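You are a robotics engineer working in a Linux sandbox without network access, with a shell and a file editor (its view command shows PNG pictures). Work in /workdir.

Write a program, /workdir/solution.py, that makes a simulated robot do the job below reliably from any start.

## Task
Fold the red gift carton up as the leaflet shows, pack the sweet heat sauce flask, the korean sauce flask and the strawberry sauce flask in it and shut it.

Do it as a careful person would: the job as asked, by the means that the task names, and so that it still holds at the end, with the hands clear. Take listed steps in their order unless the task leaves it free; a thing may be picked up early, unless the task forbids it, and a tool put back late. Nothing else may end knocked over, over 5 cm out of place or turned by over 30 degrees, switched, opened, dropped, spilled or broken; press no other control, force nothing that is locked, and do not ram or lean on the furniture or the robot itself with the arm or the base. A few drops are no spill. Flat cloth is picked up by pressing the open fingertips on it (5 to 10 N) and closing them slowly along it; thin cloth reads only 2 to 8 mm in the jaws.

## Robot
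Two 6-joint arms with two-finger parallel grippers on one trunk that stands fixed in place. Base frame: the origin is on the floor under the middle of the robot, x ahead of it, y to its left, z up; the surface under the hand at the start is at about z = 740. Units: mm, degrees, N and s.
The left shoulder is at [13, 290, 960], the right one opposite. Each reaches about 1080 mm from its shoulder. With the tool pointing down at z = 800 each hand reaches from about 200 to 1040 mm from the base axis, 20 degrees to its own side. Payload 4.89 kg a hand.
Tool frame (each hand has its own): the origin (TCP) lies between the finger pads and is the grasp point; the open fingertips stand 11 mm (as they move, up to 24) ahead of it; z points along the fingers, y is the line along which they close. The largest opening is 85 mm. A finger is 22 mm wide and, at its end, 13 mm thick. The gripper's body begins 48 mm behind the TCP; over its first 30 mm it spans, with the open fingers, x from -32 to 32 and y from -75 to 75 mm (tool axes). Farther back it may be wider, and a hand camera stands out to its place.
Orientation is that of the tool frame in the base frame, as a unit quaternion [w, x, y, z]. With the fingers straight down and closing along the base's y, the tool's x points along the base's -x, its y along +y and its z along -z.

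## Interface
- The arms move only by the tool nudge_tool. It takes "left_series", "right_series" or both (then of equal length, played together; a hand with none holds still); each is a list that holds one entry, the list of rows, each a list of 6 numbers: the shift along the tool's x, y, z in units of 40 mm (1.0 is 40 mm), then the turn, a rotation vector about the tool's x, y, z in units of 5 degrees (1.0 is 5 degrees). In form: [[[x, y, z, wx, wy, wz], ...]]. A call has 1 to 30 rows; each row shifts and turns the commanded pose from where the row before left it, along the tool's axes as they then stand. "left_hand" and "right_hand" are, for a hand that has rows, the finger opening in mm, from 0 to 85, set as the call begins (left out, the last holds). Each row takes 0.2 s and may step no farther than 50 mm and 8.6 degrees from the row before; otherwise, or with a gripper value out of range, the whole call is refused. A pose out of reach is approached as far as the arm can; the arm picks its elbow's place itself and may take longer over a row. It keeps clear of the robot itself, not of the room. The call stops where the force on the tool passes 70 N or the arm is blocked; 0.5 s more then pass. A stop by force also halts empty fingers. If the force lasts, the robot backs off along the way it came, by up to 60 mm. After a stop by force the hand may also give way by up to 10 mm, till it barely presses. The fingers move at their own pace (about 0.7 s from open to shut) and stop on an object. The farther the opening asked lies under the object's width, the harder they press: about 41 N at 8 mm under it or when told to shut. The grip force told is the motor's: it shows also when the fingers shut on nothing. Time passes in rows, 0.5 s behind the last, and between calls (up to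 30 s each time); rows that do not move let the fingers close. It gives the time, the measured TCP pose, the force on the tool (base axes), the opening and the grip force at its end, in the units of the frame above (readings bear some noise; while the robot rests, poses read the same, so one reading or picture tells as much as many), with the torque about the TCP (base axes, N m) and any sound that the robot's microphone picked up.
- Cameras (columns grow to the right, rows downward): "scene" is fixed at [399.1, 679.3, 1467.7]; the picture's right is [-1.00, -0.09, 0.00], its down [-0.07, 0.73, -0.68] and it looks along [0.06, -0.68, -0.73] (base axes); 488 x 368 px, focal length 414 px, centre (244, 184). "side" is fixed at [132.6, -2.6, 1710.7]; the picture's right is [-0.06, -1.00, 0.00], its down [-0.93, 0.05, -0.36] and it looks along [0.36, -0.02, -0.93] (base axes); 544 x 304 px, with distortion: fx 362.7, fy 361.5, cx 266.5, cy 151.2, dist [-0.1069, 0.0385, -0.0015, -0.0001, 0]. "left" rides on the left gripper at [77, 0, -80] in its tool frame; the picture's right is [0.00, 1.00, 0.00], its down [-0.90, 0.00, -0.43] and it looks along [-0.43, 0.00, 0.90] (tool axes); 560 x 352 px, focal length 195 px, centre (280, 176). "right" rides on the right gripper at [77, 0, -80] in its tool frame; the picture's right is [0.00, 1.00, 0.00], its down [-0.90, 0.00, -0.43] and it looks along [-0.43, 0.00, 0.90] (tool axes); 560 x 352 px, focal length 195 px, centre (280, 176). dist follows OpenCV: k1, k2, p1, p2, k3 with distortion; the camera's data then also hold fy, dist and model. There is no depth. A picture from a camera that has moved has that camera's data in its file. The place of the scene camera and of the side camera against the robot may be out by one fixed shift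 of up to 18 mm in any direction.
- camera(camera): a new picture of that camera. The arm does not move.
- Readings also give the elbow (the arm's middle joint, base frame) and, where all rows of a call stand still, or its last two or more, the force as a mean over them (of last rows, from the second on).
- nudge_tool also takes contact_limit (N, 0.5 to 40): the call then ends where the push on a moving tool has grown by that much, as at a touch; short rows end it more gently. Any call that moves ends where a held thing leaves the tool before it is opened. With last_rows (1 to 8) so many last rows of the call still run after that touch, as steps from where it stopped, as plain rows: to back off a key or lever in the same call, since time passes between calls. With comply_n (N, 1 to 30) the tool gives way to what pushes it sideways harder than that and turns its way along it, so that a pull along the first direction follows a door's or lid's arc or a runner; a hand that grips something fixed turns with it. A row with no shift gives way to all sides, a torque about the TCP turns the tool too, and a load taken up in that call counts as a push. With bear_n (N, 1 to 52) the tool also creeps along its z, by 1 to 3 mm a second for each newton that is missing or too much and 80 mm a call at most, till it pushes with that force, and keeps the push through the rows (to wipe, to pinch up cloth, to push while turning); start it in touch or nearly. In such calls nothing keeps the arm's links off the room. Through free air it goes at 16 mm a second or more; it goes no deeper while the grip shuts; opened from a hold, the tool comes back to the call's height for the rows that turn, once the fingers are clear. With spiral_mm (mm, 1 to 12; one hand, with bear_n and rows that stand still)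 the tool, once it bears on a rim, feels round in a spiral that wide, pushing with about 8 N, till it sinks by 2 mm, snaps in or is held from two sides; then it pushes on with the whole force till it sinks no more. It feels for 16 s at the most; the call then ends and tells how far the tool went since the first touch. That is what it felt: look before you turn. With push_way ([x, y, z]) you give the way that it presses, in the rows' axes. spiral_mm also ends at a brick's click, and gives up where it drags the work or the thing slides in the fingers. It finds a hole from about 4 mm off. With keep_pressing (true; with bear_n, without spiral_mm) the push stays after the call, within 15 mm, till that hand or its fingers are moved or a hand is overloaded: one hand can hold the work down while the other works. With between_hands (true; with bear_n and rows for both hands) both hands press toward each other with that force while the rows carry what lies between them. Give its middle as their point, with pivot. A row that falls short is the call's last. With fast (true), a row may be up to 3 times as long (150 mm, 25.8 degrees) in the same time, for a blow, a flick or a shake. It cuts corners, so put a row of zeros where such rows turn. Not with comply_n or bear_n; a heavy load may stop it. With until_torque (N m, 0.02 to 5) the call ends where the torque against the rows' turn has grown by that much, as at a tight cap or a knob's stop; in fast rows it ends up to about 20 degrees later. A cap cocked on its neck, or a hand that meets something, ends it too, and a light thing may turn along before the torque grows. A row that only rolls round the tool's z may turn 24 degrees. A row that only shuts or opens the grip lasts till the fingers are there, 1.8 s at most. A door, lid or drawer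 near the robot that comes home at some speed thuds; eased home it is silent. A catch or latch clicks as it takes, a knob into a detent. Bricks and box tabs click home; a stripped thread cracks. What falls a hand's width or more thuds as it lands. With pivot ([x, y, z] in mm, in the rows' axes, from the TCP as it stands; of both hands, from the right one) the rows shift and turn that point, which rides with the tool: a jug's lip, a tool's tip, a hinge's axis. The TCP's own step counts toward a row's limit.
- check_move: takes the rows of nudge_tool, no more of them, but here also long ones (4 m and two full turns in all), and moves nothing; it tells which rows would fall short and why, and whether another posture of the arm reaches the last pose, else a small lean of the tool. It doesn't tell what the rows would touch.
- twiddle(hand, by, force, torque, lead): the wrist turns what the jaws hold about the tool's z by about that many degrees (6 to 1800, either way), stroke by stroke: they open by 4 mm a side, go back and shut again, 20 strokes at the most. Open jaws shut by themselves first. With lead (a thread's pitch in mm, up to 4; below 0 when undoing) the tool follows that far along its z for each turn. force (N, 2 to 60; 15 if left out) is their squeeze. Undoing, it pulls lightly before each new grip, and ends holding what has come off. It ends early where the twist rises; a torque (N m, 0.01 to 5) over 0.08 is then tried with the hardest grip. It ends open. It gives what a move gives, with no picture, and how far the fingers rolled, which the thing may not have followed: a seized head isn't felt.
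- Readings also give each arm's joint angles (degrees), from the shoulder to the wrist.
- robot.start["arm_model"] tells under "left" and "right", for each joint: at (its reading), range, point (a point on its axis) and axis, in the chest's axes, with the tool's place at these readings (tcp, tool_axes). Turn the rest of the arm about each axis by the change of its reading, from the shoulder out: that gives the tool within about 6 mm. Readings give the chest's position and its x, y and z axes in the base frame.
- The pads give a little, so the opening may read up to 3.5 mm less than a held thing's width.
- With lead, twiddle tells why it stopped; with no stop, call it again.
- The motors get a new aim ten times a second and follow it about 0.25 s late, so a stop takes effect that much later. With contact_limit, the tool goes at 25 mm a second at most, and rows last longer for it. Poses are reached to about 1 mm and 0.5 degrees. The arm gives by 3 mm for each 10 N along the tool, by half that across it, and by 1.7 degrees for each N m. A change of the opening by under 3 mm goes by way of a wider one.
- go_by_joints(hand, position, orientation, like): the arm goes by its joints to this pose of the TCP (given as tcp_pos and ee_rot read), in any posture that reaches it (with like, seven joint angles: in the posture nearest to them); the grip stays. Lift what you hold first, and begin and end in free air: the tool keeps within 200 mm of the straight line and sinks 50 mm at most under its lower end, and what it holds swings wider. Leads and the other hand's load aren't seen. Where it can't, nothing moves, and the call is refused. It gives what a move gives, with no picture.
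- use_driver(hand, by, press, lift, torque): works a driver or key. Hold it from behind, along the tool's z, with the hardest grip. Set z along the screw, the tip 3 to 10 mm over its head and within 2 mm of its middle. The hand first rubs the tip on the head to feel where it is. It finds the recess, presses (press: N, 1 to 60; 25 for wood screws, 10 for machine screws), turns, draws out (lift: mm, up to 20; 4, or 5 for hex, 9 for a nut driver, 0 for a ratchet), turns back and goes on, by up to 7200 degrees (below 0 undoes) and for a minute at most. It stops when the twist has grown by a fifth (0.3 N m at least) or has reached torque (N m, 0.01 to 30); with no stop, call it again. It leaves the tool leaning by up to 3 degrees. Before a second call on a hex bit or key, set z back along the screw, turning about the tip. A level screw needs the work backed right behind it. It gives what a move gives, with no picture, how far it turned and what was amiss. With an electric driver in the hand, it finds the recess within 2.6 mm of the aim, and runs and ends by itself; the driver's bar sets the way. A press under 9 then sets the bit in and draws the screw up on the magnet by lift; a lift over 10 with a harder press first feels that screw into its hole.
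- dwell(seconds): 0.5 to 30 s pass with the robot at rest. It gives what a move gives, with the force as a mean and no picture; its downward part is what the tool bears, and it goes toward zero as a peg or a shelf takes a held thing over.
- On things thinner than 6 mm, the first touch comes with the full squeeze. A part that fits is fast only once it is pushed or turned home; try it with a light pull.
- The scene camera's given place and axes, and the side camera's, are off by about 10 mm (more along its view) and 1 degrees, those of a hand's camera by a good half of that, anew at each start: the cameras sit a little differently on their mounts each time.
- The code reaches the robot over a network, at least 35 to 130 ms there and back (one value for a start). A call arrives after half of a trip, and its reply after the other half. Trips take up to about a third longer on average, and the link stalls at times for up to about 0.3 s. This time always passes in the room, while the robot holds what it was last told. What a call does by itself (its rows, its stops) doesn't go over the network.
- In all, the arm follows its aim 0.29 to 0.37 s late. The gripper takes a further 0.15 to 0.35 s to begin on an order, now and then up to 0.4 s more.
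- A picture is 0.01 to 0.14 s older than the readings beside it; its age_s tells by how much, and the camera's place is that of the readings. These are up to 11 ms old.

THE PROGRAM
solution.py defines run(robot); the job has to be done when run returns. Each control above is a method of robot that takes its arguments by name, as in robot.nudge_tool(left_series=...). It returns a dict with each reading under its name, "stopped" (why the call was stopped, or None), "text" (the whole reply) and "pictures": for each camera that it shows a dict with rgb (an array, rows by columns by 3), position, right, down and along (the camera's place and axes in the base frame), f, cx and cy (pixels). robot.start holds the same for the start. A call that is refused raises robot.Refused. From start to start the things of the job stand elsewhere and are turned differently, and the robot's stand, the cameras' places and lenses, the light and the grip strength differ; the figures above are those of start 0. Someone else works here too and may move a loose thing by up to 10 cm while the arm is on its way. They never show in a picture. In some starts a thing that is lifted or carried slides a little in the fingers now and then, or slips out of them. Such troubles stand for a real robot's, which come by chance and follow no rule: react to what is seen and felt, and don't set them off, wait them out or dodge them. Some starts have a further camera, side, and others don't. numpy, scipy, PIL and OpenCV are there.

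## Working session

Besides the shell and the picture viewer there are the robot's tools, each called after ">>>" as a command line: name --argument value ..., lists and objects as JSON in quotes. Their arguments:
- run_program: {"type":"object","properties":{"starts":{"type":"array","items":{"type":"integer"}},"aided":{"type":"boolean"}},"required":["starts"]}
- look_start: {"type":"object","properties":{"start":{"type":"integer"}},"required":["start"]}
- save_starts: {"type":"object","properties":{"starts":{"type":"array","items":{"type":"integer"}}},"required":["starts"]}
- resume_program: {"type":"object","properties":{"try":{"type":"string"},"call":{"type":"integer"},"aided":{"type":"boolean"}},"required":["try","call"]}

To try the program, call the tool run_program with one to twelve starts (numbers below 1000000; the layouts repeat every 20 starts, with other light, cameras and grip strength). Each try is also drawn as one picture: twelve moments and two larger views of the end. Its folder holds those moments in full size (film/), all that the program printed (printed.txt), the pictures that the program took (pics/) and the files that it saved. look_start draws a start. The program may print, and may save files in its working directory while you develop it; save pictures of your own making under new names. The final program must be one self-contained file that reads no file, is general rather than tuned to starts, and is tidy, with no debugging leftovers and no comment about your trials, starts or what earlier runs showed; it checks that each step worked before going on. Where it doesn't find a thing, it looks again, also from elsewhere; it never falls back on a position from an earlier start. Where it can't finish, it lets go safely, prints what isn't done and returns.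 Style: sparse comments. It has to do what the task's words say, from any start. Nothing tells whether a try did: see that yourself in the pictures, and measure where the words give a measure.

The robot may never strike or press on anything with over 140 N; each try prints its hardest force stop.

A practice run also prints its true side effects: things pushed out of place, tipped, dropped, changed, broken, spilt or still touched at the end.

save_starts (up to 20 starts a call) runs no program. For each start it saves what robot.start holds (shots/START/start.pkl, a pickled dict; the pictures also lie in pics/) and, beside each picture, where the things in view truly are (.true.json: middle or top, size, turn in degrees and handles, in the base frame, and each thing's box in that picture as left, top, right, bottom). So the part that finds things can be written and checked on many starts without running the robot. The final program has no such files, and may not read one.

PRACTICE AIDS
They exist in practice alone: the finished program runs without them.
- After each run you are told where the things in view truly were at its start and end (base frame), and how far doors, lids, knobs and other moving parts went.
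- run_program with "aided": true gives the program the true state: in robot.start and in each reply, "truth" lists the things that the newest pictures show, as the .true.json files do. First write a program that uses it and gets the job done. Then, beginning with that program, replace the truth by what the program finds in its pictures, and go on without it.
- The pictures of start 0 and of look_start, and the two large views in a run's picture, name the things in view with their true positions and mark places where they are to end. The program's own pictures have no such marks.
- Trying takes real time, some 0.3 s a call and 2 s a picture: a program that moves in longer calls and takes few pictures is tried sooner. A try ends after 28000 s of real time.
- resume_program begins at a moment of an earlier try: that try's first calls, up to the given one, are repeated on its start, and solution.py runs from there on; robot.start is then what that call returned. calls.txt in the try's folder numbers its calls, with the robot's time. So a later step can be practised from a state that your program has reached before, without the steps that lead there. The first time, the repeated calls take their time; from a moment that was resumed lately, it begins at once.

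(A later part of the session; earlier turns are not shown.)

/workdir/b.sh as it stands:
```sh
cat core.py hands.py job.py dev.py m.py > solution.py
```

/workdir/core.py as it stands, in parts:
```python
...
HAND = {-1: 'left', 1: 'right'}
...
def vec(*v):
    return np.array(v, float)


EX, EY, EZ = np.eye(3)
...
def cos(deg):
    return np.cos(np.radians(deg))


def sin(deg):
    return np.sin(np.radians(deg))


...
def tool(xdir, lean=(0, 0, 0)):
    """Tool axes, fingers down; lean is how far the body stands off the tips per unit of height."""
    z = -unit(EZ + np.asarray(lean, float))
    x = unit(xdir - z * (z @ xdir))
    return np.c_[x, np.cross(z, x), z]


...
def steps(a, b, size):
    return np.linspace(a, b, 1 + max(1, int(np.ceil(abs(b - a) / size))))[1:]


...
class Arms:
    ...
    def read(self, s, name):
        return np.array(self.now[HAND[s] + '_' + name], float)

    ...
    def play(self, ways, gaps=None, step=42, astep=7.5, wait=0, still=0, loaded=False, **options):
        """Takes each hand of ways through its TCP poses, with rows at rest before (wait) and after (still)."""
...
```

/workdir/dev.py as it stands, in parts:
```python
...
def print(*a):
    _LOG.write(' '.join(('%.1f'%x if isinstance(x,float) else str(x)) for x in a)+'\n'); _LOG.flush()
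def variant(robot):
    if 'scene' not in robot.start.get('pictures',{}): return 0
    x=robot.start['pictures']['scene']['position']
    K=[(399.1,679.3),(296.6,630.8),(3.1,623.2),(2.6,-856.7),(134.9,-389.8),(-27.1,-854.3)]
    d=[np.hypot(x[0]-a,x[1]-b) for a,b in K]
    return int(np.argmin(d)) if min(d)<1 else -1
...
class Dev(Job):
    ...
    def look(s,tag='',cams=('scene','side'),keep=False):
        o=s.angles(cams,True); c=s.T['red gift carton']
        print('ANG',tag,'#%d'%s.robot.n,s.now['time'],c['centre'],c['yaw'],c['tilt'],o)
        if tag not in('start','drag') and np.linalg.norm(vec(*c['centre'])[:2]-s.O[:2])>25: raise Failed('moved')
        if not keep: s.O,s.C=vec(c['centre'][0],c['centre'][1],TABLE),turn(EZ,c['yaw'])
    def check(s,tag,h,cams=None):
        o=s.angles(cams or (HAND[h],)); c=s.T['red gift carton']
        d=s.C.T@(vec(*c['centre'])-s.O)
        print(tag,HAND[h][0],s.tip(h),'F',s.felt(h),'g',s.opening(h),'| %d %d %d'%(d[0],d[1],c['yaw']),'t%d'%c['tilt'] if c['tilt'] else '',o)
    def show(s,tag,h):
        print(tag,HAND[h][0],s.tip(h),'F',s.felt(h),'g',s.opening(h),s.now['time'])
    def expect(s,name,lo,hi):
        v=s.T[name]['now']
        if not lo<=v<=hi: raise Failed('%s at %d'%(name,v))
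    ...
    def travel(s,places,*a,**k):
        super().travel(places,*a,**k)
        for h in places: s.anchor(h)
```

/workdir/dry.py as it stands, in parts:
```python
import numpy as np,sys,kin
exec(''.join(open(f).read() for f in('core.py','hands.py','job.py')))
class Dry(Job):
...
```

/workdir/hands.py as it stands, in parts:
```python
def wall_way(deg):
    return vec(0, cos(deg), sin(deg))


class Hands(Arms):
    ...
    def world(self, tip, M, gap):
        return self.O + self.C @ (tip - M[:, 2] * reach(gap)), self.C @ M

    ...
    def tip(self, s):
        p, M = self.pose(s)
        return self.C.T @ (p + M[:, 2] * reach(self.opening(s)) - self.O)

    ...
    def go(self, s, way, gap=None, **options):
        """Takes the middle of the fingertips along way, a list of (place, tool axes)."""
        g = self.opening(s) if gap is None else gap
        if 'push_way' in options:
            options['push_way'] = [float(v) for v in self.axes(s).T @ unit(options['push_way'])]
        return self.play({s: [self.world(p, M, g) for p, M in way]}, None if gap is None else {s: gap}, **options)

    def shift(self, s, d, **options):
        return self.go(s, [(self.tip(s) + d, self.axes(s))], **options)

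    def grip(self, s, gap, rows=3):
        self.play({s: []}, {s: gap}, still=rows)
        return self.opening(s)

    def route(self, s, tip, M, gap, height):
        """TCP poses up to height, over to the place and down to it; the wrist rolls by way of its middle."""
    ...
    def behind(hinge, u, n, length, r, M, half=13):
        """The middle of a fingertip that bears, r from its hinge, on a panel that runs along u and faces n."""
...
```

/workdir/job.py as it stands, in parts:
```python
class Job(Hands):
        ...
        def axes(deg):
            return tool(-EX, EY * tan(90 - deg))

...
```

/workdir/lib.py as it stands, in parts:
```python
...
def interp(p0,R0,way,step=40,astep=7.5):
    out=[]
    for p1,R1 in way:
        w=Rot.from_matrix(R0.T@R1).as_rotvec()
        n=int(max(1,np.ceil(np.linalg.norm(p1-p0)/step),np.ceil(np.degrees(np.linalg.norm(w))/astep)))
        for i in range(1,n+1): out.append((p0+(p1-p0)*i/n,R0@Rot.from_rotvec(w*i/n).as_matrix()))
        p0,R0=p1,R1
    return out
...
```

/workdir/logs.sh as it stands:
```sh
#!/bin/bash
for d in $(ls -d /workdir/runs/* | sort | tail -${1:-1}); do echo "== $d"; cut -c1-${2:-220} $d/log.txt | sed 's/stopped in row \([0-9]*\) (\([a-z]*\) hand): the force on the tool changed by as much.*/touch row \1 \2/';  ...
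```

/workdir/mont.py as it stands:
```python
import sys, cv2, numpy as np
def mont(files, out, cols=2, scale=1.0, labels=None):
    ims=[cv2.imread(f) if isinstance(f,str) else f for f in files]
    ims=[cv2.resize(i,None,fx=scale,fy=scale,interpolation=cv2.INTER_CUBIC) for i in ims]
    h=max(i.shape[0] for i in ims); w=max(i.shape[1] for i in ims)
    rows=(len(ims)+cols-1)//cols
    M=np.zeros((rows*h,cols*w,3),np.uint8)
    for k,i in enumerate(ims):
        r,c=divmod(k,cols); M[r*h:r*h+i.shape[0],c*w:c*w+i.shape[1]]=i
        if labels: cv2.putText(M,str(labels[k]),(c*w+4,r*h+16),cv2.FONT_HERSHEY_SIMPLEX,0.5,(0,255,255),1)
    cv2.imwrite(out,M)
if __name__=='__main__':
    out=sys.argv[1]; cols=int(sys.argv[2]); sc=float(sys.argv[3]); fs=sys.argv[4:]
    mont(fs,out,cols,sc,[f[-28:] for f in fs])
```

```bash
cd /workdir
tail -3 runs/035_start0/calls.txt; ls runs/035_start0/pics | tail -8; python3 - <<'E'
import cv2,glob
from mont import mont
f=sorted(glob.glob('runs/035_start0/pics/*scene.png'))[-1]; g=sorted(glob.glob('runs/035_start0/pics/*side.png'))[-1]
r=sorted(glob.glob('runs/035_start0/pics/*right.png'))[-1]
a=cv2.imread('start0/pics/000_right.png'); 
mont([f,g,r,'shots/0/pics/000_right.png' if glob.glob('shots/0/pics/000_right.png') else a],'v/a.png',2,1.3)
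E
cat shots/0/pics/000_right.true.json | head -c 1500
```

```text
283 424.6 s camera
284 424.8 s camera
285 424.9 s camera
322_right.json
322_right.png
324_right.json
324_right.png
325_scene.json
325_scene.png
326_side.json
326_side.png
{"time_s": 0.0, "things": [{"name": "red gift carton", "centre": [472.0, 132.0, 741.0], "size": [166.0, 103.0, 3.0], "yaw": -77.0, "tilt": 0, "foot_top_z": [740.0, 743.0], "box": [470, 0, 560, 84]}, {"name": "sweet heat sauce flask", "centre": [569.0, -274.0, 752.0], "size": [98.0, 50.0, 17.0], "yaw": 79.0, "tilt": 0, "foot_top_z": [744.0, 761.0], "box": [264, 80, 317, 115]}, {"name": "red gift carton inside", "top": [476.0, 133.0, 743.0], "size": [122.0, 76.0], "yaw": -77.0}, {"name": "korean sauce flask", "centre": [490.0, -254.0, 752.0], "size": [98.0, 50.0, 17.0], "yaw": 72.0, "tilt": 0, "foot_top_z": [744.0, 761.0], "box": [273, 23, 331, 70]}, {"name": "strawberry sauce flask", "centre": [410.0, -234.0, 752.0], "size": [98.0, 50.0, 17.0], "yaw": 78.0, "tilt": 0, "foot_top_z": [744.0, 761.0], "box": [286, 0, 349, 14]}, {"name": "gift carton leaflet", "centre": [803.0, -158.0, 873.0], "size": [420.0, 193.0, 265.0], "yaw": -85.0, "tilt": 0, "foot_top_z": [740.0, 1005.0], "box": [231, 158, 548, 342]}, {"name": "red gift carton right back ear", "centre": [578.0, 52.0, 741.0], "handles": [[578.0, 35.0, 741.0]], "moves": "turns", "axis": [-0.97, -0.23, 0.0], "pivot": [575.0, 74.0, 741.0], "now": 0.0, "shut_open": [90.0, 0.0], "box": [442, 85, 472, 122]}, {"name": "red gift carton back wall", "centre": [557.0, 152.0, 741.0], "moves": "turns", "axis": [0.23, -0.97, 0.0], "pivot": [522.0, 144.0, 741.0], "now": -0.0, "shut_open": [90.0, 0.0], "box": [465, 63, 560, 121]}, {"name": "
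```

View /workdir/v/a.png

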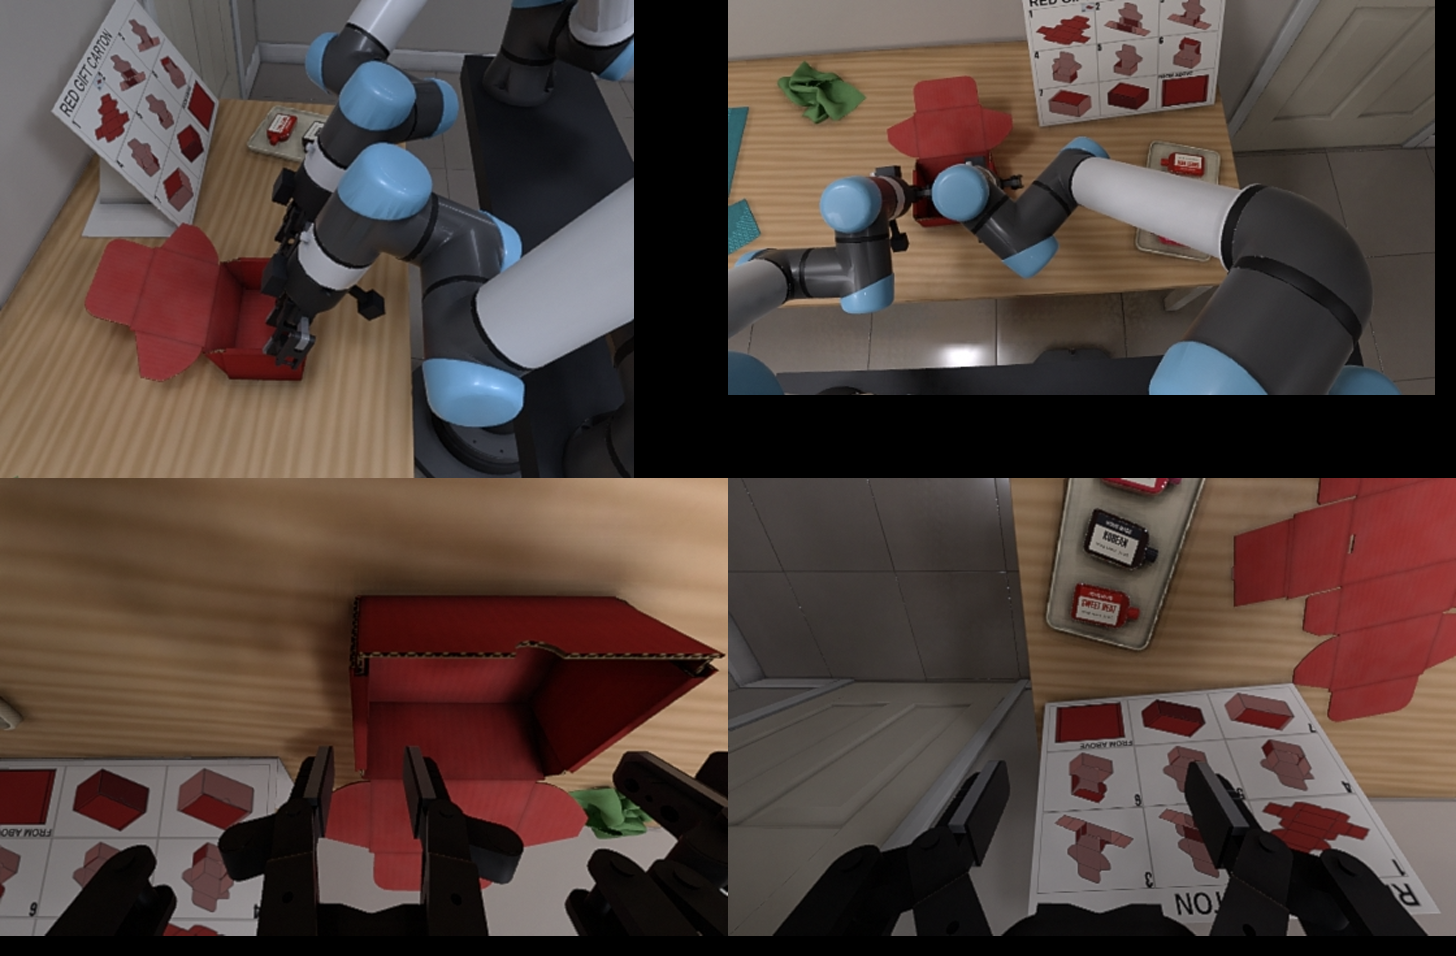

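```bash
cd /workdir; cat > lid.py <<'E'

    def park(self, s):
        return vec(s * 235, -20, 170), tool(-EY), self.gap[s]

    def pack(self, p, axis, level):
        M = tool(axis * np.sign(axis[0]))
        self.travel({R: (vec(*p[:2], 60), M, 70)}, 130)
        self.go(R, [(vec(*p[:2], 16.5), M)], step=20)
        self.grip(R, 0)
        self.show('gripped', R)
        M = tool(EX)
        self.play({R: self.route(R, vec(0, 3, 100), M, 50, 120)}, still=3, step=40)
        self.show('carried', R)
        self.go(R, [(vec(0, 3, 62), M)], step=20)
        self.go(R, [(vec(0, 3, max(32, 9 + 17 * level)), M)], step=5, contact_limit=3)
        self.show('down', R)
        self.go(R, [(self.tip(R) + EZ * 2, M), (vec(0, 3, 110), M)], 57, wait=3, step=30)

    @staticmethod
    def edgewise(s, wall, lid, d, flap=None):
        """Fingertips astride the lid, d from its hinge, or astride the tuck flap, d from the flap's hinge."""
        z = -wall_way(lid + (flap or 0))
        p = vec(0, 51.5, 1.5) + 71 * wall_way(wall) - z * d + (0 if flap is None else 99.7 * wall_way(lid))
        return p, np.c_[s * EX, np.cross(z, s * EX), z]

    def take_lid(self, s, wall, lid):
        self.travel({s: (*self.edgewise(s, wall, lid, 186), 54)}, 200)
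        self.go(s, [self.edgewise(s, wall, lid, 95)], step=25)
        self.go(s, [self.edgewise(s, wall, lid, 93)], 0, still=2)
        self.check('lid taken', s)

    def wing(self, s):
        hinge = vec(72 * s, 53, 128)

        def at(deg):
            M = tool(s * EX, vec(s, np.interp(deg, (70, 150), (0, -0.85)), 0))
            return self.behind(hinge, s * EX * cos(deg) - EY * sin(deg), s * EX * sin(deg) + EY * cos(deg), 62, 42, M), M

        p, M = at(-16)
        self.travel({s: (p + s * EX * 50, M, 0)}, 160)
        self.go(s, [(p, M)] + [at(t) for t in steps(-16, 160, 9)], step=25)
        self.check('wing 160', s)
        self.go(s, [at(t) for t in steps(160, 179, 5)], contact_limit=4)
        self.check('wing flat', s)
        p, M = at(80)
        self.go(s, [at(t) for t in steps(170, 80, 8)] + [(p + s * EX * 70, M)], step=30)
        self.check('wing free', s)

    def wings(self, wall, lid):
        self.take_lid(L, wall, lid)
        way = [(np.interp(t, (lid, 90), (wall, 89)), t) for t in steps(lid, 122, 7)] + [(89, t) for t in steps(122, 90, 7)]
        self.go(L, [self.edgewise(L, *a, 93) for a in way])
        self.check('lid up', L)
        self.wing(R)
        p, M = self.edgewise(L, 89, 90, 190)
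        self.go(L, [(p, M), (p - EX * 180, M)], 30, wait=2)
        self.check('let go', L)
        self.take_lid(R, 89, 90)
        self.wing(L)

    def flap(self):
        self.go(R, [self.edgewise(R, 89, 90, 24, 0)], 22, wait=2, step=16)
        self.grip(R, 0, 2)
        self.go(R, [self.edgewise(R, 88, np.interp(t, (0, 50), (90, 62)), 24, t) for t in steps(0, 114, 7)])
        self.check('flap', R)
        self.go(R, [self.edgewise(R, 88, np.interp(t, (62, 114), (95, 62)), 24, t) for t in steps(114, 62, 7)])
        self.go(R, [self.edgewise(R, 88, 95, 95, 62)], 30, wait=2, step=25)
        self.check('flap free', R)

    def shut(self):
        hinge = vec(0, 52, 72.5)

        def on_lid(lid):
            M = tool(-EX, vec(-0.35, np.interp(lid, (90, 160), (0.55, 0.15)), 0))
            return self.behind(hinge - EX * 22, wall_way(lid), wall_way(lid - 90), 100, 72, M), M

        def on_flap(lid, flap):
            M = tool(EX, vec(0.35, -0.8, 0))
            r = np.interp(lid, (132, 153), (38, 24))
            return self.behind(hinge + EX * 22 + 99.7 * wall_way(lid), wall_way(lid + flap), wall_way(lid + flap - 90), 64.5, r, M), M

        p, M = on_flap(128, 50)
        self.go(R, [(self.tip(R) - EY * 45 + EZ * 20, self.axes(R)), (p - EY * 25 + EZ * 45, M)], 0)
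        p, M = on_lid(74)
        self.go(L, [(vec(-200, 60, 170), self.axes(L)), (vec(-140, 115, 160), M), (p + EY * 10, M)])
        self.go(L, [on_lid(t) for t in steps(74, 128, 6)])
        self.check('wings in', L, ('left', 'right'))
        way = [(np.interp(t, (50, 120), (128, 132)), t) for t in steps(45, 120, 8)]
        for part in (way, [(t, np.interp(t, (142, 153), (120, 116))) for t in steps(132, 153, 3)]):
            self.play({L: [self.world(*on_lid(a), 0) for a, _ in part], R: [self.world(*on_flap(*a), 0) for a in part]}, step=60)
            self.check('flap in', R, ('left', 'right'))
        self.shift(R, vec(40, -70, 40))
        self.check('off', R)
        self.go(L, [on_lid(t) for t in steps(153, 177, 4)])
        self.go(L, [], still=6, bear_n=12, push_way=-EZ)
        self.check('shut', L, ('left', 'right'))
        self.go(L, [(self.tip(L) + EZ * 25, self.axes(L))], step=5, loaded=True)
        self.check('lifted', L, ('left', 'right'))
E
sed -i 's/cat core.py hands.py job.py dev.py/cat core.py hands.py job.py lid.py dev.py/' b.sh; sed -i "s/'hands.py','job.py')/'hands.py','job.py','lid.py')/" dry.py
python3 dry.py 'travel({s:b.park(s) for s in HAND});pack(vec(480,40,0),EX,0);travel({R:b.park(R)});wings(80,38);flap();shut()' '[(515,220,-86),(560,250,-80),(500,330,-88)]' 2>&1 | tail -30
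```

```text
(515, 220, -86)
  travel({s: 
  pack(vec(4 
  travel({R: 
  wings(80,3 reach -30 l@0,226,219  jump -28 l@-15,209,219  arms 38 knuck-knuck@36,24,142
  flap()     wrist 12 rcam-fore@0,-63,218
  shut()     wrist 6 rcam-fore@0,-109,238
(560, 250, -80)
  travel({s: 
  pack(vec(4 
  travel({R: 
  wings(80,3 reach -57 l@0,226,219  jump -34 r@0,52,278  arms 38 knuck-knuck@-36,24,142
  flap()     reach 14 r@0,52,220  wrist 29 rcam-fore@0,-63,218
  shut()     wrist 23 rcam-fore@0,-109,238
(500, 330, -88)
  travel({s: 
  pack(vec(4 
  travel({R: 
  wings(80,3 reach -27 r@0,52,278  jump -28 l@0,226,220  arms 38 knuck-knuck@-36,24,142
  flap()     reach -8 r@0,52,220  wrist 0 rcam-fore@0,-63,218
  shut()     wrist -4 rcam-fore@0,-109,238
```

```bash
cd /workdir; python3 - <<'E'
j=open('lid.py').read()
j=j.replace("""    def edgewise(s, wall, lid, d, flap=None):""","""    def edgewise(wall, lid, d, flap=None):""")
j=j.replace("return p, np.c_[s * EX, np.cross(z, s * EX), z]","return p, np.c_[-EX, np.cross(EX, z), z]")
j=j.replace("edgewise(s, ","edgewise(").replace("edgewise(L, ","edgewise(").replace("edgewise(R, ","edgewise(")
j=j.replace("""        self.travel({s: (*self.edgewise(wall, lid, 186), 54)}, 200)
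        self.go(s, [self.edgewise(wall, lid, 95)], step=25)
""","""        p, M = self.edgewise(wall, lid, 112)
        self.travel({s: (p + s * EX * 125, M, 54)}, 165)
        self.go(s, [(p, M), self.edgewise(wall, lid, 95)], step=25)
""")
j=j.replace("""        p, M = self.edgewise(89, 90, 190)
        self.go(L, [(p, M), (p - EX * 180, M)], 30, wait=2)
""","""        p, M = self.edgewise(89, 90, 112)
        self.go(L, [(p, M), (p - EX * 250, M)], 40, wait=3)
""")
j=j.replace("M = tool(EX, vec(0.35, -0.8, 0))","M = tool(-EX, vec(0.35, -0.8, 0))")
open('lid.py','w').write(j)
E
python3 dry.py 'travel({s:b.park(s) for s in HAND});pack(vec(440,40,0),EX,0);travel({R:b.park(R)});wings(80,38);flap();shut()' '[(515,220,-86),(460,170,-86),(490,200,-80),(460,230,-86),(460,170,-70),(490,230,-70)]' 2>&1 | grep -v "travel\|pack"; cat lay.py; python3 lay.py 2>&1 | tail -22
```

```text
(515, 220, -86)
  wings(80,3 arms 38 knuck-knuck@36,24,142
  flap()     wrist 44 rbox-fore@0,-63,218
  shut()     wrist 39 rbox-fore@0,-109,238
(460, 170, -86)
  wings(80,3 own 50 lw2-upper@-56,8,142  arms 38 knuck-knuck@36,24,142
  flap()     wrist 40 rw3-fore@0,52,163
  shut()     wrist 35 rbox-fore@0,-109,238
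(490, 200, -80)
  wings(80,3 own 60 lw2-upper@-61,7,142  arms 38 knuck-knuck@-36,24,142
  flap()     
  shut()     
(460, 230, -86)
  wings(80,3 own 37 lw2-upper@-52,9,142  q4 4 l@-52,9,142  arms 38 knuck-knuck@36,24,142
  flap()     wrist 37 rbox-fore@0,-63,218
  shut()     wrist 33 rbox-fore@0,-109,238
(460, 170, -70)
  wings(80,3 own 13 lw2-sh@-73,0,143  q4 0 l@-73,0,143  arms 38 knuck-knuck@-36,24,142
  flap()     
  shut()     
(490, 230, -70)
  wings(80,3 own 29 lw2-sh@-63,6,143  q4 3 l@-63,6,143  arms 38 knuck-knuck@36,24,142
  flap()     
  shut()     
import json,glob,cv2,numpy as np,pickle
from ortho import load,proj
from mont import mont
o=[]
for n in range(20):
    T={}
    for f in glob.glob(f'shots/{n}/pics/*.true.json'):
        for t in json.load(open(f))['things']: T[t['name']]=t
    c=load(f'shots/{n}/pics/000_side.png')
    s=0.3
    Y,X=np.meshgrid(np.arange(750,-500,-1/s),np.arange(1100,150,-1/s))
    uv=(proj(c,np.stack([X,Y,X*0+741],-1))-.5).astype(np.float32)
    im=cv2.remap(c['rgb'][:,:,::-1],uv[...,0],uv[...,1],cv2.INTER_LINEAR)
    P=lambda x,y:(int((750-y)*s),int((1100-x)*s))
    for k,col in(('cream flask tray',(0,255,0)),('gift carton leaflet',(255,255,0)),('red gift carton',(255,255,255))):
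        if k not in T: continue
        t=T[k]; a=np.radians(t['yaw']); R=np.array([[np.cos(a),-np.sin(a)],[np.sin(a),np.cos(a)]])
        q=[t['centre'][:2]+R@(np.array(t['size'][:2])/2*d) for d in((1,1),(1,-1),(-1,-1),(-1,1))]
        cv2.polylines(im,[np.array([P(*p) for p in q])],True,col)
    for x in(300,500,700,900):
        for y in(-200,0,200,400): cv2.circle(im,P(x,y),1,(255,0,255),-1)
    o.append(im)
    print(n,*[(k[:9],T[k]['centre'][:2],T[k]['yaw']) for k in('red gift carton','cream flask tray','gift carton leaflet') if k in T])
mont(o,'v/a.png',5,1,list(range(20)))
0 ('red gift ', [472.0, 132.0], -77.0) ('cream fla', [489.0, -257.0], 76.0) ('gift cart', [803.0, -158.0], -85.0)
1 ('red gift ', [325.0, 329.0], -74.0) ('cream fla', [386.0, -95.0], 71.0) ('gift cart', [717.0, -50.0], -93.0)
2 ('red gift ', [500.0, 128.0], -65.0) ('cream fla', [476.0, -253.0], -86.0)
3 ('red gift ', [487.0, 180.0], -56.0) ('cream fla', [486.0, -228.0], -54.0) ('gift cart', [775.0, -158.0], -91.0)
4 ('red gift ', [505.0, 191.0], -86.0) ('gift cart', [692.0, -199.0], -81.0)
5 ('red gift ', [364.0, 150.0], -72.0) ('cream fla', [439.0, -235.0], 14.0)
6 ('red gift ', [379.0, 310.0], -115.0) ('cream fla', [497.0, -41.0], -85.0) ('gift cart', [764.0, -52.0], -85.0)
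7 ('red gift ', [403.0, 247.0], -81.0) ('gift cart', [716.0, -97.0], -89.0)
8 ('red gift ', [375.0, 238.0], -86.0) ('cream fla', [424.0, -144.0], 72.0) ('gift cart', [779.0, -61.0], -89.0)
9 ('red gift ', [538.0, 138.0], -97.0)
10 ('red gift ', [353.0, 234.0], -86.0) ('cream fla', [423.0, -254.0], -132.0) ('gift cart', [712.0, -159.0], -92.0)
11 ('red gift ', [671.0, 186.0], 1.0) ('cream fla', [624.0, -168.0], 60.0)
12 ('red gift ', [439.0, 84.0], -8.0) ('cream fla', [416.0, -286.0], -178.0)
13 ('red gift ', [514.0, 301.0], 8.0) ('cream fla', [472.0, 12.0], 75.0) ('gift cart', [752.0, -62.0], -95.0)
14 ('red gift ', [530.0, 227.0], 15.0) ('cream fla', [507.0, -85.0], -116.0) ('gift cart', [785.0, -70.0], -90.0)
15 ('red gift ', [432.0, 209.0], -79.0) ('cream fla', [564.0, -195.0], 172.0) ('gift cart', [785.0, -220.0], -90.0)
16 ('red gift ', [417.0, 197.0], -96.0) ('cream fla', [449.0, -165.0], 121.0) ('gift cart', [727.0, -109.0], -92.0)
17 ('red gift ', [507.0, 86.0], -47.0) ('cream fla', [582.0, -249.0], -139.0)
18 ('red gift ', [575.0, 229.0], -63.0) ('cream fla', [552.0, -183.0], -59.0)
19 ('red gift ', [464.0, 153.0], -31.0) ('cream fla', [565.0, -119.0], 94.0) ('gift cart', [824.0, -151.0], -92.0)
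```

```bash
cd /workdir; cat >> dev.py <<'E'
    def flask(s,name):
        t=s.T[name+' sauce flask']; return s.C.T@(vec(*t['centre'])-s.O), s.C.T@vec(cos(t['yaw']),sin(t['yaw']),0)
    def flasks(s):
        for k,t in s.T.items():
            if 'sauce' in k: print('  ',k,s.C.T@(vec(*t['centre'])-s.O),t['yaw'],t['tilt'])
E
cat > m.py <<'E'

def run(robot):
  b=Dev(robot); v=variant(robot)
  try:
    b.expect('left outer wall',85,95); b.expect('right outer wall',85,95)
    b.travel({s:b.park(s) for s in HAND},150)
    for k,name in enumerate(('sweet heat','korean','strawberry')):
        b.pack(*b.flask(name),k); b.check('packed',R); b.flasks()
    b.travel({R:b.park(R)},150); b.look('packed',('scene','side','left'))
    w=b.T['back wall']['now']
    b.wings(w,w+b.T['lid']['now']); b.look('wings')
    b.flap(); b.look('flap')
    b.shut(); b.travel({s:b.park(s) for s in HAND},150); b.look('shut'); b.flasks()
  except Failed as e: print('FAILED',e)
E
./b.sh; python3 -c "import solution"
```

```text
(no output)
```

>>> resume_program --try "035_start0" --call 285 --aided true

```text
start 0: the program crashed; ended at 500 s after 41 calls; force stops 0; side effects: none; picture: runs/036_start0/film.png
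truly, at the start (base frame, mm): red gift carton middle [472.0, 132.0, 741.0], turned -77.0 degrees; sweet heat sauce flask middle [569.0, -274.0, 752.0], turned 79.0 degrees; red gift carton inside top [476.0, 133.0, 743.0], turned -77.0 degrees; korean sauce flask middle [490.0, -254.0, 752.0], turned 72.0 degrees; strawberry sauce flask middle [410.0, -234.0, 752.0], turned 78.0 degrees; gift carton leaflet middle [803.0, -158.0, 873.0], turned -85.0 degrees; red gift carton right back ear middle [578.0, 52.0, 741.0], turned to 0.0 degrees (shut 90.0, open 0.0); red gift carton back wall middle [557.0, 152.0, 741.0], turned to -0.0 degrees (shut 90.0, open 0.0); red gift carton right outer wall middle [499.0, 16.0, 741.0], turned to 0.0 degrees (shut 90.0, open 0.0); red gift carton right lid wing middle [661.0, 76.0, 741.0], turned to 0.0 degrees (shut 90.0, open 0.0); red gift carton lid middle [640.0, 171.0, 741.0], turned to -0.0 degrees (shut 90.0, open 0.0); cream flask tray middle [489.0, -257.0, 747.0], turned 76.0 degrees; red gift carton right wall top middle [507.0, -21.0, 741.0], turned to -0.0 degrees (shut 90.0, open 0.0); red gift carton left back ear middle [532.0, 252.0, 741.0], turned to 0.0 degrees (shut 90.0, open 0.0); red gift carton right inner wall middle [516.0, -58.0, 741.0], turned to -0.0 degrees (shut 90.0, open 0.0); red gift carton right front ear middle [412.0, 13.0, 741.0], turned to -0.0 degrees (shut 90.0, open 0.0)
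truly, at the end (base frame, mm): red gift carton middle [516.0, 221.0, 741.0], turned -86.0 degrees; sweet heat sauce flask middle [519.0, 223.0, 751.0], turned 93.0 degrees; red gift carton inside top [520.0, 221.0, 743.0], turned -86.0 degrees; korean sauce flask middle [519.0, 223.0, 768.0], turned 94.0 degrees; strawberry sauce flask middle [521.0, 221.0, 785.0], turned 94.0 degrees; red gift carton right wall top middle [521.0, 140.0, 813.0], turned to 87.0 degrees (shut 90.0, open 0.0); red gift carton left wall top middle [510.0, 301.0, 813.0], turned to 85.9 degrees (shut 90.0, open 0.0); red gift carton right outer wall middle [521.0, 137.0, 777.0], turned to 89.5 degrees (shut 90.0, open 0.0); red gift carton right front ear middle [488.0, 138.0, 778.0], turned to 89.4 degrees (shut 90.0, open 0.0); red gift carton right inner wall middle [521.0, 144.0, 778.0], turned to 92.4 degrees (shut 90.0, open 0.0); red gift carton left outer wall middle [510.0, 304.0, 777.0], turned to 89.5 degrees (shut 90.0, open 0.0); red gift carton left front ear middle [478.0, 298.0, 778.0], turned to 89.4 degrees (shut 90.0, open 0.0); red gift carton right back ear middle [565.0, 143.0, 782.0], turned to 89.2 degrees (shut 90.0, open 0.0); red gift carton right lid wing middle [647.0, 131.0, 827.0], turned to 0.0 degrees (shut 90.0, open 0.0); red gift carton left inner wall middle [511.0, 297.0, 778.0], turned to 93.5 degrees (shut 90.0, open 0.0); red gift carton left lid wing middle [634.0, 327.0, 827.0], turned to 0.6 degrees (shut 90.0, open 0.0)
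truly, parts that move: red gift carton right back ear turns from 90 (shut) to 0 (open) degrees: 0 at the start, 0 to 91.6 on the way, 89.2 at the end; red gift carton back wall turns from 90 (shut) to 0 (open) degrees: -0 at the start, -0 to 67.8 on the way, 66.5 at the end; red gift carton right outer wall turns from 90 (shut) to 0 (open) degrees: 0 at the start, 0 to 90.9 on the way, 89.5 at the end; red gift carton right lid wing turns from 90 (shut) to 0 (open) degrees: 0 at the start, 0 to 0 on the way, 0 at the end; red gift carton lid turns from 90 (shut) to 0 (open) degrees: -0 at the start, -42.4 to -0 on the way, -42.4 at the end; red gift carton right wall top turns from 90 (shut) to 0 (open) degrees: -0 at the start, -0 to 87.4 on the way, 87 at the end; red gift carton left back ear turns from 90 (shut) to 0 (open) degrees: 0 at the start, 0 to 90 on the way, 89.3 at the end; red gift carton right inner wall turns from 90 (shut) to 0 (open) degrees: -0 at the start, -0 to 134.5 on the way, 92.4 at the end
Traceback (most recent call last):
  File "solution.py", line 686, in run
    b.wings(w,w+b.T['lid']['now']); b.look('wings')
                ~~~^^^^^^^
KeyError: 'lid'
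```

```bash
cd /workdir; ./logs.sh 1 170
```

```text
== /workdir/runs/036_start0
ANG start #3 424.9 [516.0, 221.0, 741.0] -86.0 0 fw=83 lbe=89 lfe=89 liw=94 low=90 lwt=86 rbe=89 rfe=89 riw=92 row=90 rwt=87
   anchor 1.9 [0. 0. 0.]
   anchor 1.9 [ 0.   0.1 -0.1]
gripped r [498.2  17.1  12.4] F [ 0. -0. -0.] g 50.0 439.9
carried r [ 1.6  3.7 98.7] F [-0.  0. -1.] g 50.0 447.7
down r [-0.4  3.3 31.4] F [-0.5 -0.8  0. ] g 50.0 450.8
packed r [  0.    4.6 108.2] F [-0.2 -0.9  0. ] g 57.5 | 0 0 -86  bw=66
   sweet heat sauce flask [-1.8  3.1 11. ] 93.0 0
   korean sauce flask [472.  -59.1  12. ] 72.0 0
   strawberry sauce flask [ 446.5 -137.5   12. ] 78.0 0
gripped r [472.6 -59.2  14.4] F [ 0.1 -0.1  0.1] g 49.9 461.4
carried r [ -0.3   2.3 101.1] F [-0.2  0.1 -0.7] g 49.9 468.8
down r [-1.5  2.9 31.9] F [-0.7 -0.6 -0.4] g 49.9 472.0
packed r [  4.6   2.1 108.7] F [ 0.1  0.2 -0.2] g 57.2 | 0 0 -86  
   sweet heat sauce flask [-1.8  3.1 11. ] 93.0 0
   korean sauce flask [-1.8  3.1 28. ] 94.0 0
   strawberry sauce flask [ 446.5 -137.5   12. ] 78.0 0
gripped r [ 446.5 -136.8   12.8] F [ 0.  -0.   0.2] g 50.2 482.6
carried r [  0.1   2.5 100.5] F [-0.1  0.1 -0.7] g 50.2 490.0
down r [ 0.1  4.7 52.7] F [-0.4  0.4  0.6] g 50.2 492.8
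packed r [  1.    3.6 112. ] F [-0.9 -0.1 -0.4] g 57.2 | 0 0 -86  
   sweet heat sauce flask [-1.8  3.1 11. ] 93.0 0
   korean sauce flask [-1.8  3.1 28. ] 94.0 0
   strawberry sauce flask [ 0.3  5.  45. ] 94.0 0
ANG packed #41 499.9 [516.0, 221.0, 741.0] -86.0 0 lfe=89 liw=94 low=90 lwt=86 rbe=89 rfe=89 riw=92 row=90 rwt=87
```

```bash
cd /workdir && ls && cat b.sh && cat m.py && cat dev.py && tail -5 runs/036_start0/calls.txt
```

```text
b.sh
core.py
dev.py
dry.py
e1.py
e10.py
e11.py
e12.py
e2.py
e3.py
e4.py
e5.py
e6.py
e7.py
e8.py
e9.py
hands.py
job.py
job_old.py
kin.py
last.sh
lay.py
lib.py
lib0.py
lid.py
log.txt
logs.sh
m.py
mont.py
ortho.py
pics
runs
shots
solution.py
start0
tr.py
v
cat core.py hands.py job.py lid.py dev.py m.py > solution.py

def run(robot):
  b=Dev(robot); v=variant(robot)
  try:
    b.expect('left outer wall',85,95); b.expect('right outer wall',85,95)
    b.travel({s:b.park(s) for s in HAND},150)
    for k,name in enumerate(('sweet heat','korean','strawberry')):
        b.pack(*b.flask(name),k); b.check('packed',R); b.flasks()
    b.travel({R:b.park(R)},150); b.look('packed',('scene','side','left'))
    w=b.T['back wall']['now']
    b.wings(w,w+b.T['lid']['now']); b.look('wings')
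    b.flap(); b.look('flap')
    b.shut(); b.travel({s:b.park(s) for s in HAND},150); b.look('shut'); b.flasks()
  except Failed as e: print('FAILED',e)

_LOG=open('log.txt','w')
np.set_printoptions(precision=1,suppress=True,linewidth=200)
def print(*a):
    _LOG.write(' '.join(('%.1f'%x if isinstance(x,float) else str(x)) for x in a)+'\n'); _LOG.flush()
def variant(robot):
    if 'scene' not in robot.start.get('pictures',{}): return 0
    x=robot.start['pictures']['scene']['position']
    K=[(399.1,679.3),(296.6,630.8),(3.1,623.2),(2.6,-856.7),(134.9,-389.8),(-27.1,-854.3)]
    d=[np.hypot(x[0]-a,x[1]-b) for a,b in K]
    return int(np.argmin(d)) if min(d)<1 else -1
class Count:
    def __init__(s,robot): s.r=robot; s.n=0; s.start=robot.start; s.Refused=robot.Refused
    def __getattr__(s,k):
        def f(**a):
            s.n+=1; return getattr(s.r,k)(**a)
        return f
class Dev(Job):
    def __init__(s,robot):
        super().__init__(Count(robot)); s.T={}; s.note(robot.start); s.last={}
        if robot.start.get('time',1)>0:
            s.take(s.robot.dwell(seconds=0.5))
            s.gap={h:(0 if s.opening(h)<4 else s.opening(h)) for h in HAND}; s.pressing={h for h in HAND if s.felt(h)[2]>12}
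        s.look('start',('scene','side'))
    def note(s,r):
        for t in r.get('truth',[]): s.T[t['name'].replace('red gift carton ','')]=t
    def take(s,r):
        super().take(r)
        t=r.get('text','')
        if r.get('stopped') and 'changed by as much' not in r['stopped']: print('   STOP',r['stopped'][:200])
        for l in t.split('\n'):
            if any(w in l for w in('short','sound','click','heard','thud')): print('   TXT',l[:200])
        return r
    def angles(s,cams,all=False):
        seen={}
        for c in cams:
            r=s.robot.camera(camera=c); s.note(r)
            for t in r.get('truth',[]):
                if 'now' in t: seen[t['name'].replace('red gift carton ','')]=t['now']
        o=' '.join('%s=%d'%(''.join(w[0] for w in k.split()),round(v)) for k,v in sorted(seen.items()) if abs(v-(0 if all else s.last.get(k,0)))>1.5 and not s.last.update({k:v}))
        return o
    def look(s,tag='',cams=('scene','side'),keep=False):
        o=s.angles(cams,True); c=s.T['red gift carton']
        print('ANG',tag,'#%d'%s.robot.n,s.now['time'],c['centre'],c['yaw'],c['tilt'],o)
        if tag not in('start','drag') and np.linalg.norm(vec(*c['centre'])[:2]-s.O[:2])>25: raise Failed('moved')
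        if not keep: s.O,s.C=vec(c['centre'][0],c['centre'][1],TABLE),turn(EZ,c['yaw'])
    def check(s,tag,h,cams=None):
        o=s.angles(cams or (HAND[h],)); c=s.T['red gift carton']
        d=s.C.T@(vec(*c['centre'])-s.O)
        print(tag,HAND[h][0],s.tip(h),'F',s.felt(h),'g',s.opening(h),'| %d %d %d'%(d[0],d[1],c['yaw']),'t%d'%c['tilt'] if c['tilt'] else '',o)
    def show(s,tag,h):
        print(tag,HAND[h][0],s.tip(h),'F',s.felt(h),'g',s.opening(h),s.now['time'])
    def expect(s,name,lo,hi):
        v=s.T[name]['now']
        if not lo<=v<=hi: raise Failed('%s at %d'%(name,v))
    anchors=True
    def anchor(s,h):
        if not s.anchors: return
        t=s.now['time']; p=s.read(h,'tcp_pos')
        try:
            s.take(s.robot.go_by_joints(hand=HAND[h],position=[float(v) for v in p],orientation=[float(v) for v in s.read(h,'ee_rot')],like=[float(v) for v in s.read(h,'joint angles')]))
            if s.now['time']-t>1.5 or np.linalg.norm(s.read(h,'tcp_pos')-p)>1.5 or s.anchors==2: print('   anchor',s.now['time']-t,s.read(h,'tcp_pos')-p)
        except s.robot.Refused as e: print('   anchor refused',str(e)[:150])
    def travel(s,places,*a,**k):
        super().travel(places,*a,**k)
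        for h in places: s.anchor(h)
    def flask(s,name):
        t=s.T[name+' sauce flask']; return s.C.T@(vec(*t['centre'])-s.O), s.C.T@vec(cos(t['yaw']),sin(t['yaw']),0)
    def flasks(s):
        for k,t in s.T.items():
            if 'sauce' in k: print('  ',k,s.C.T@(vec(*t['centre'])-s.O),t['yaw'],t['tilt'])
322 498.9 s nudge_tool
323 499.9 s go_by_joints
324 500.0 s camera
325 500.1 s camera
326 500.2 s camera
```

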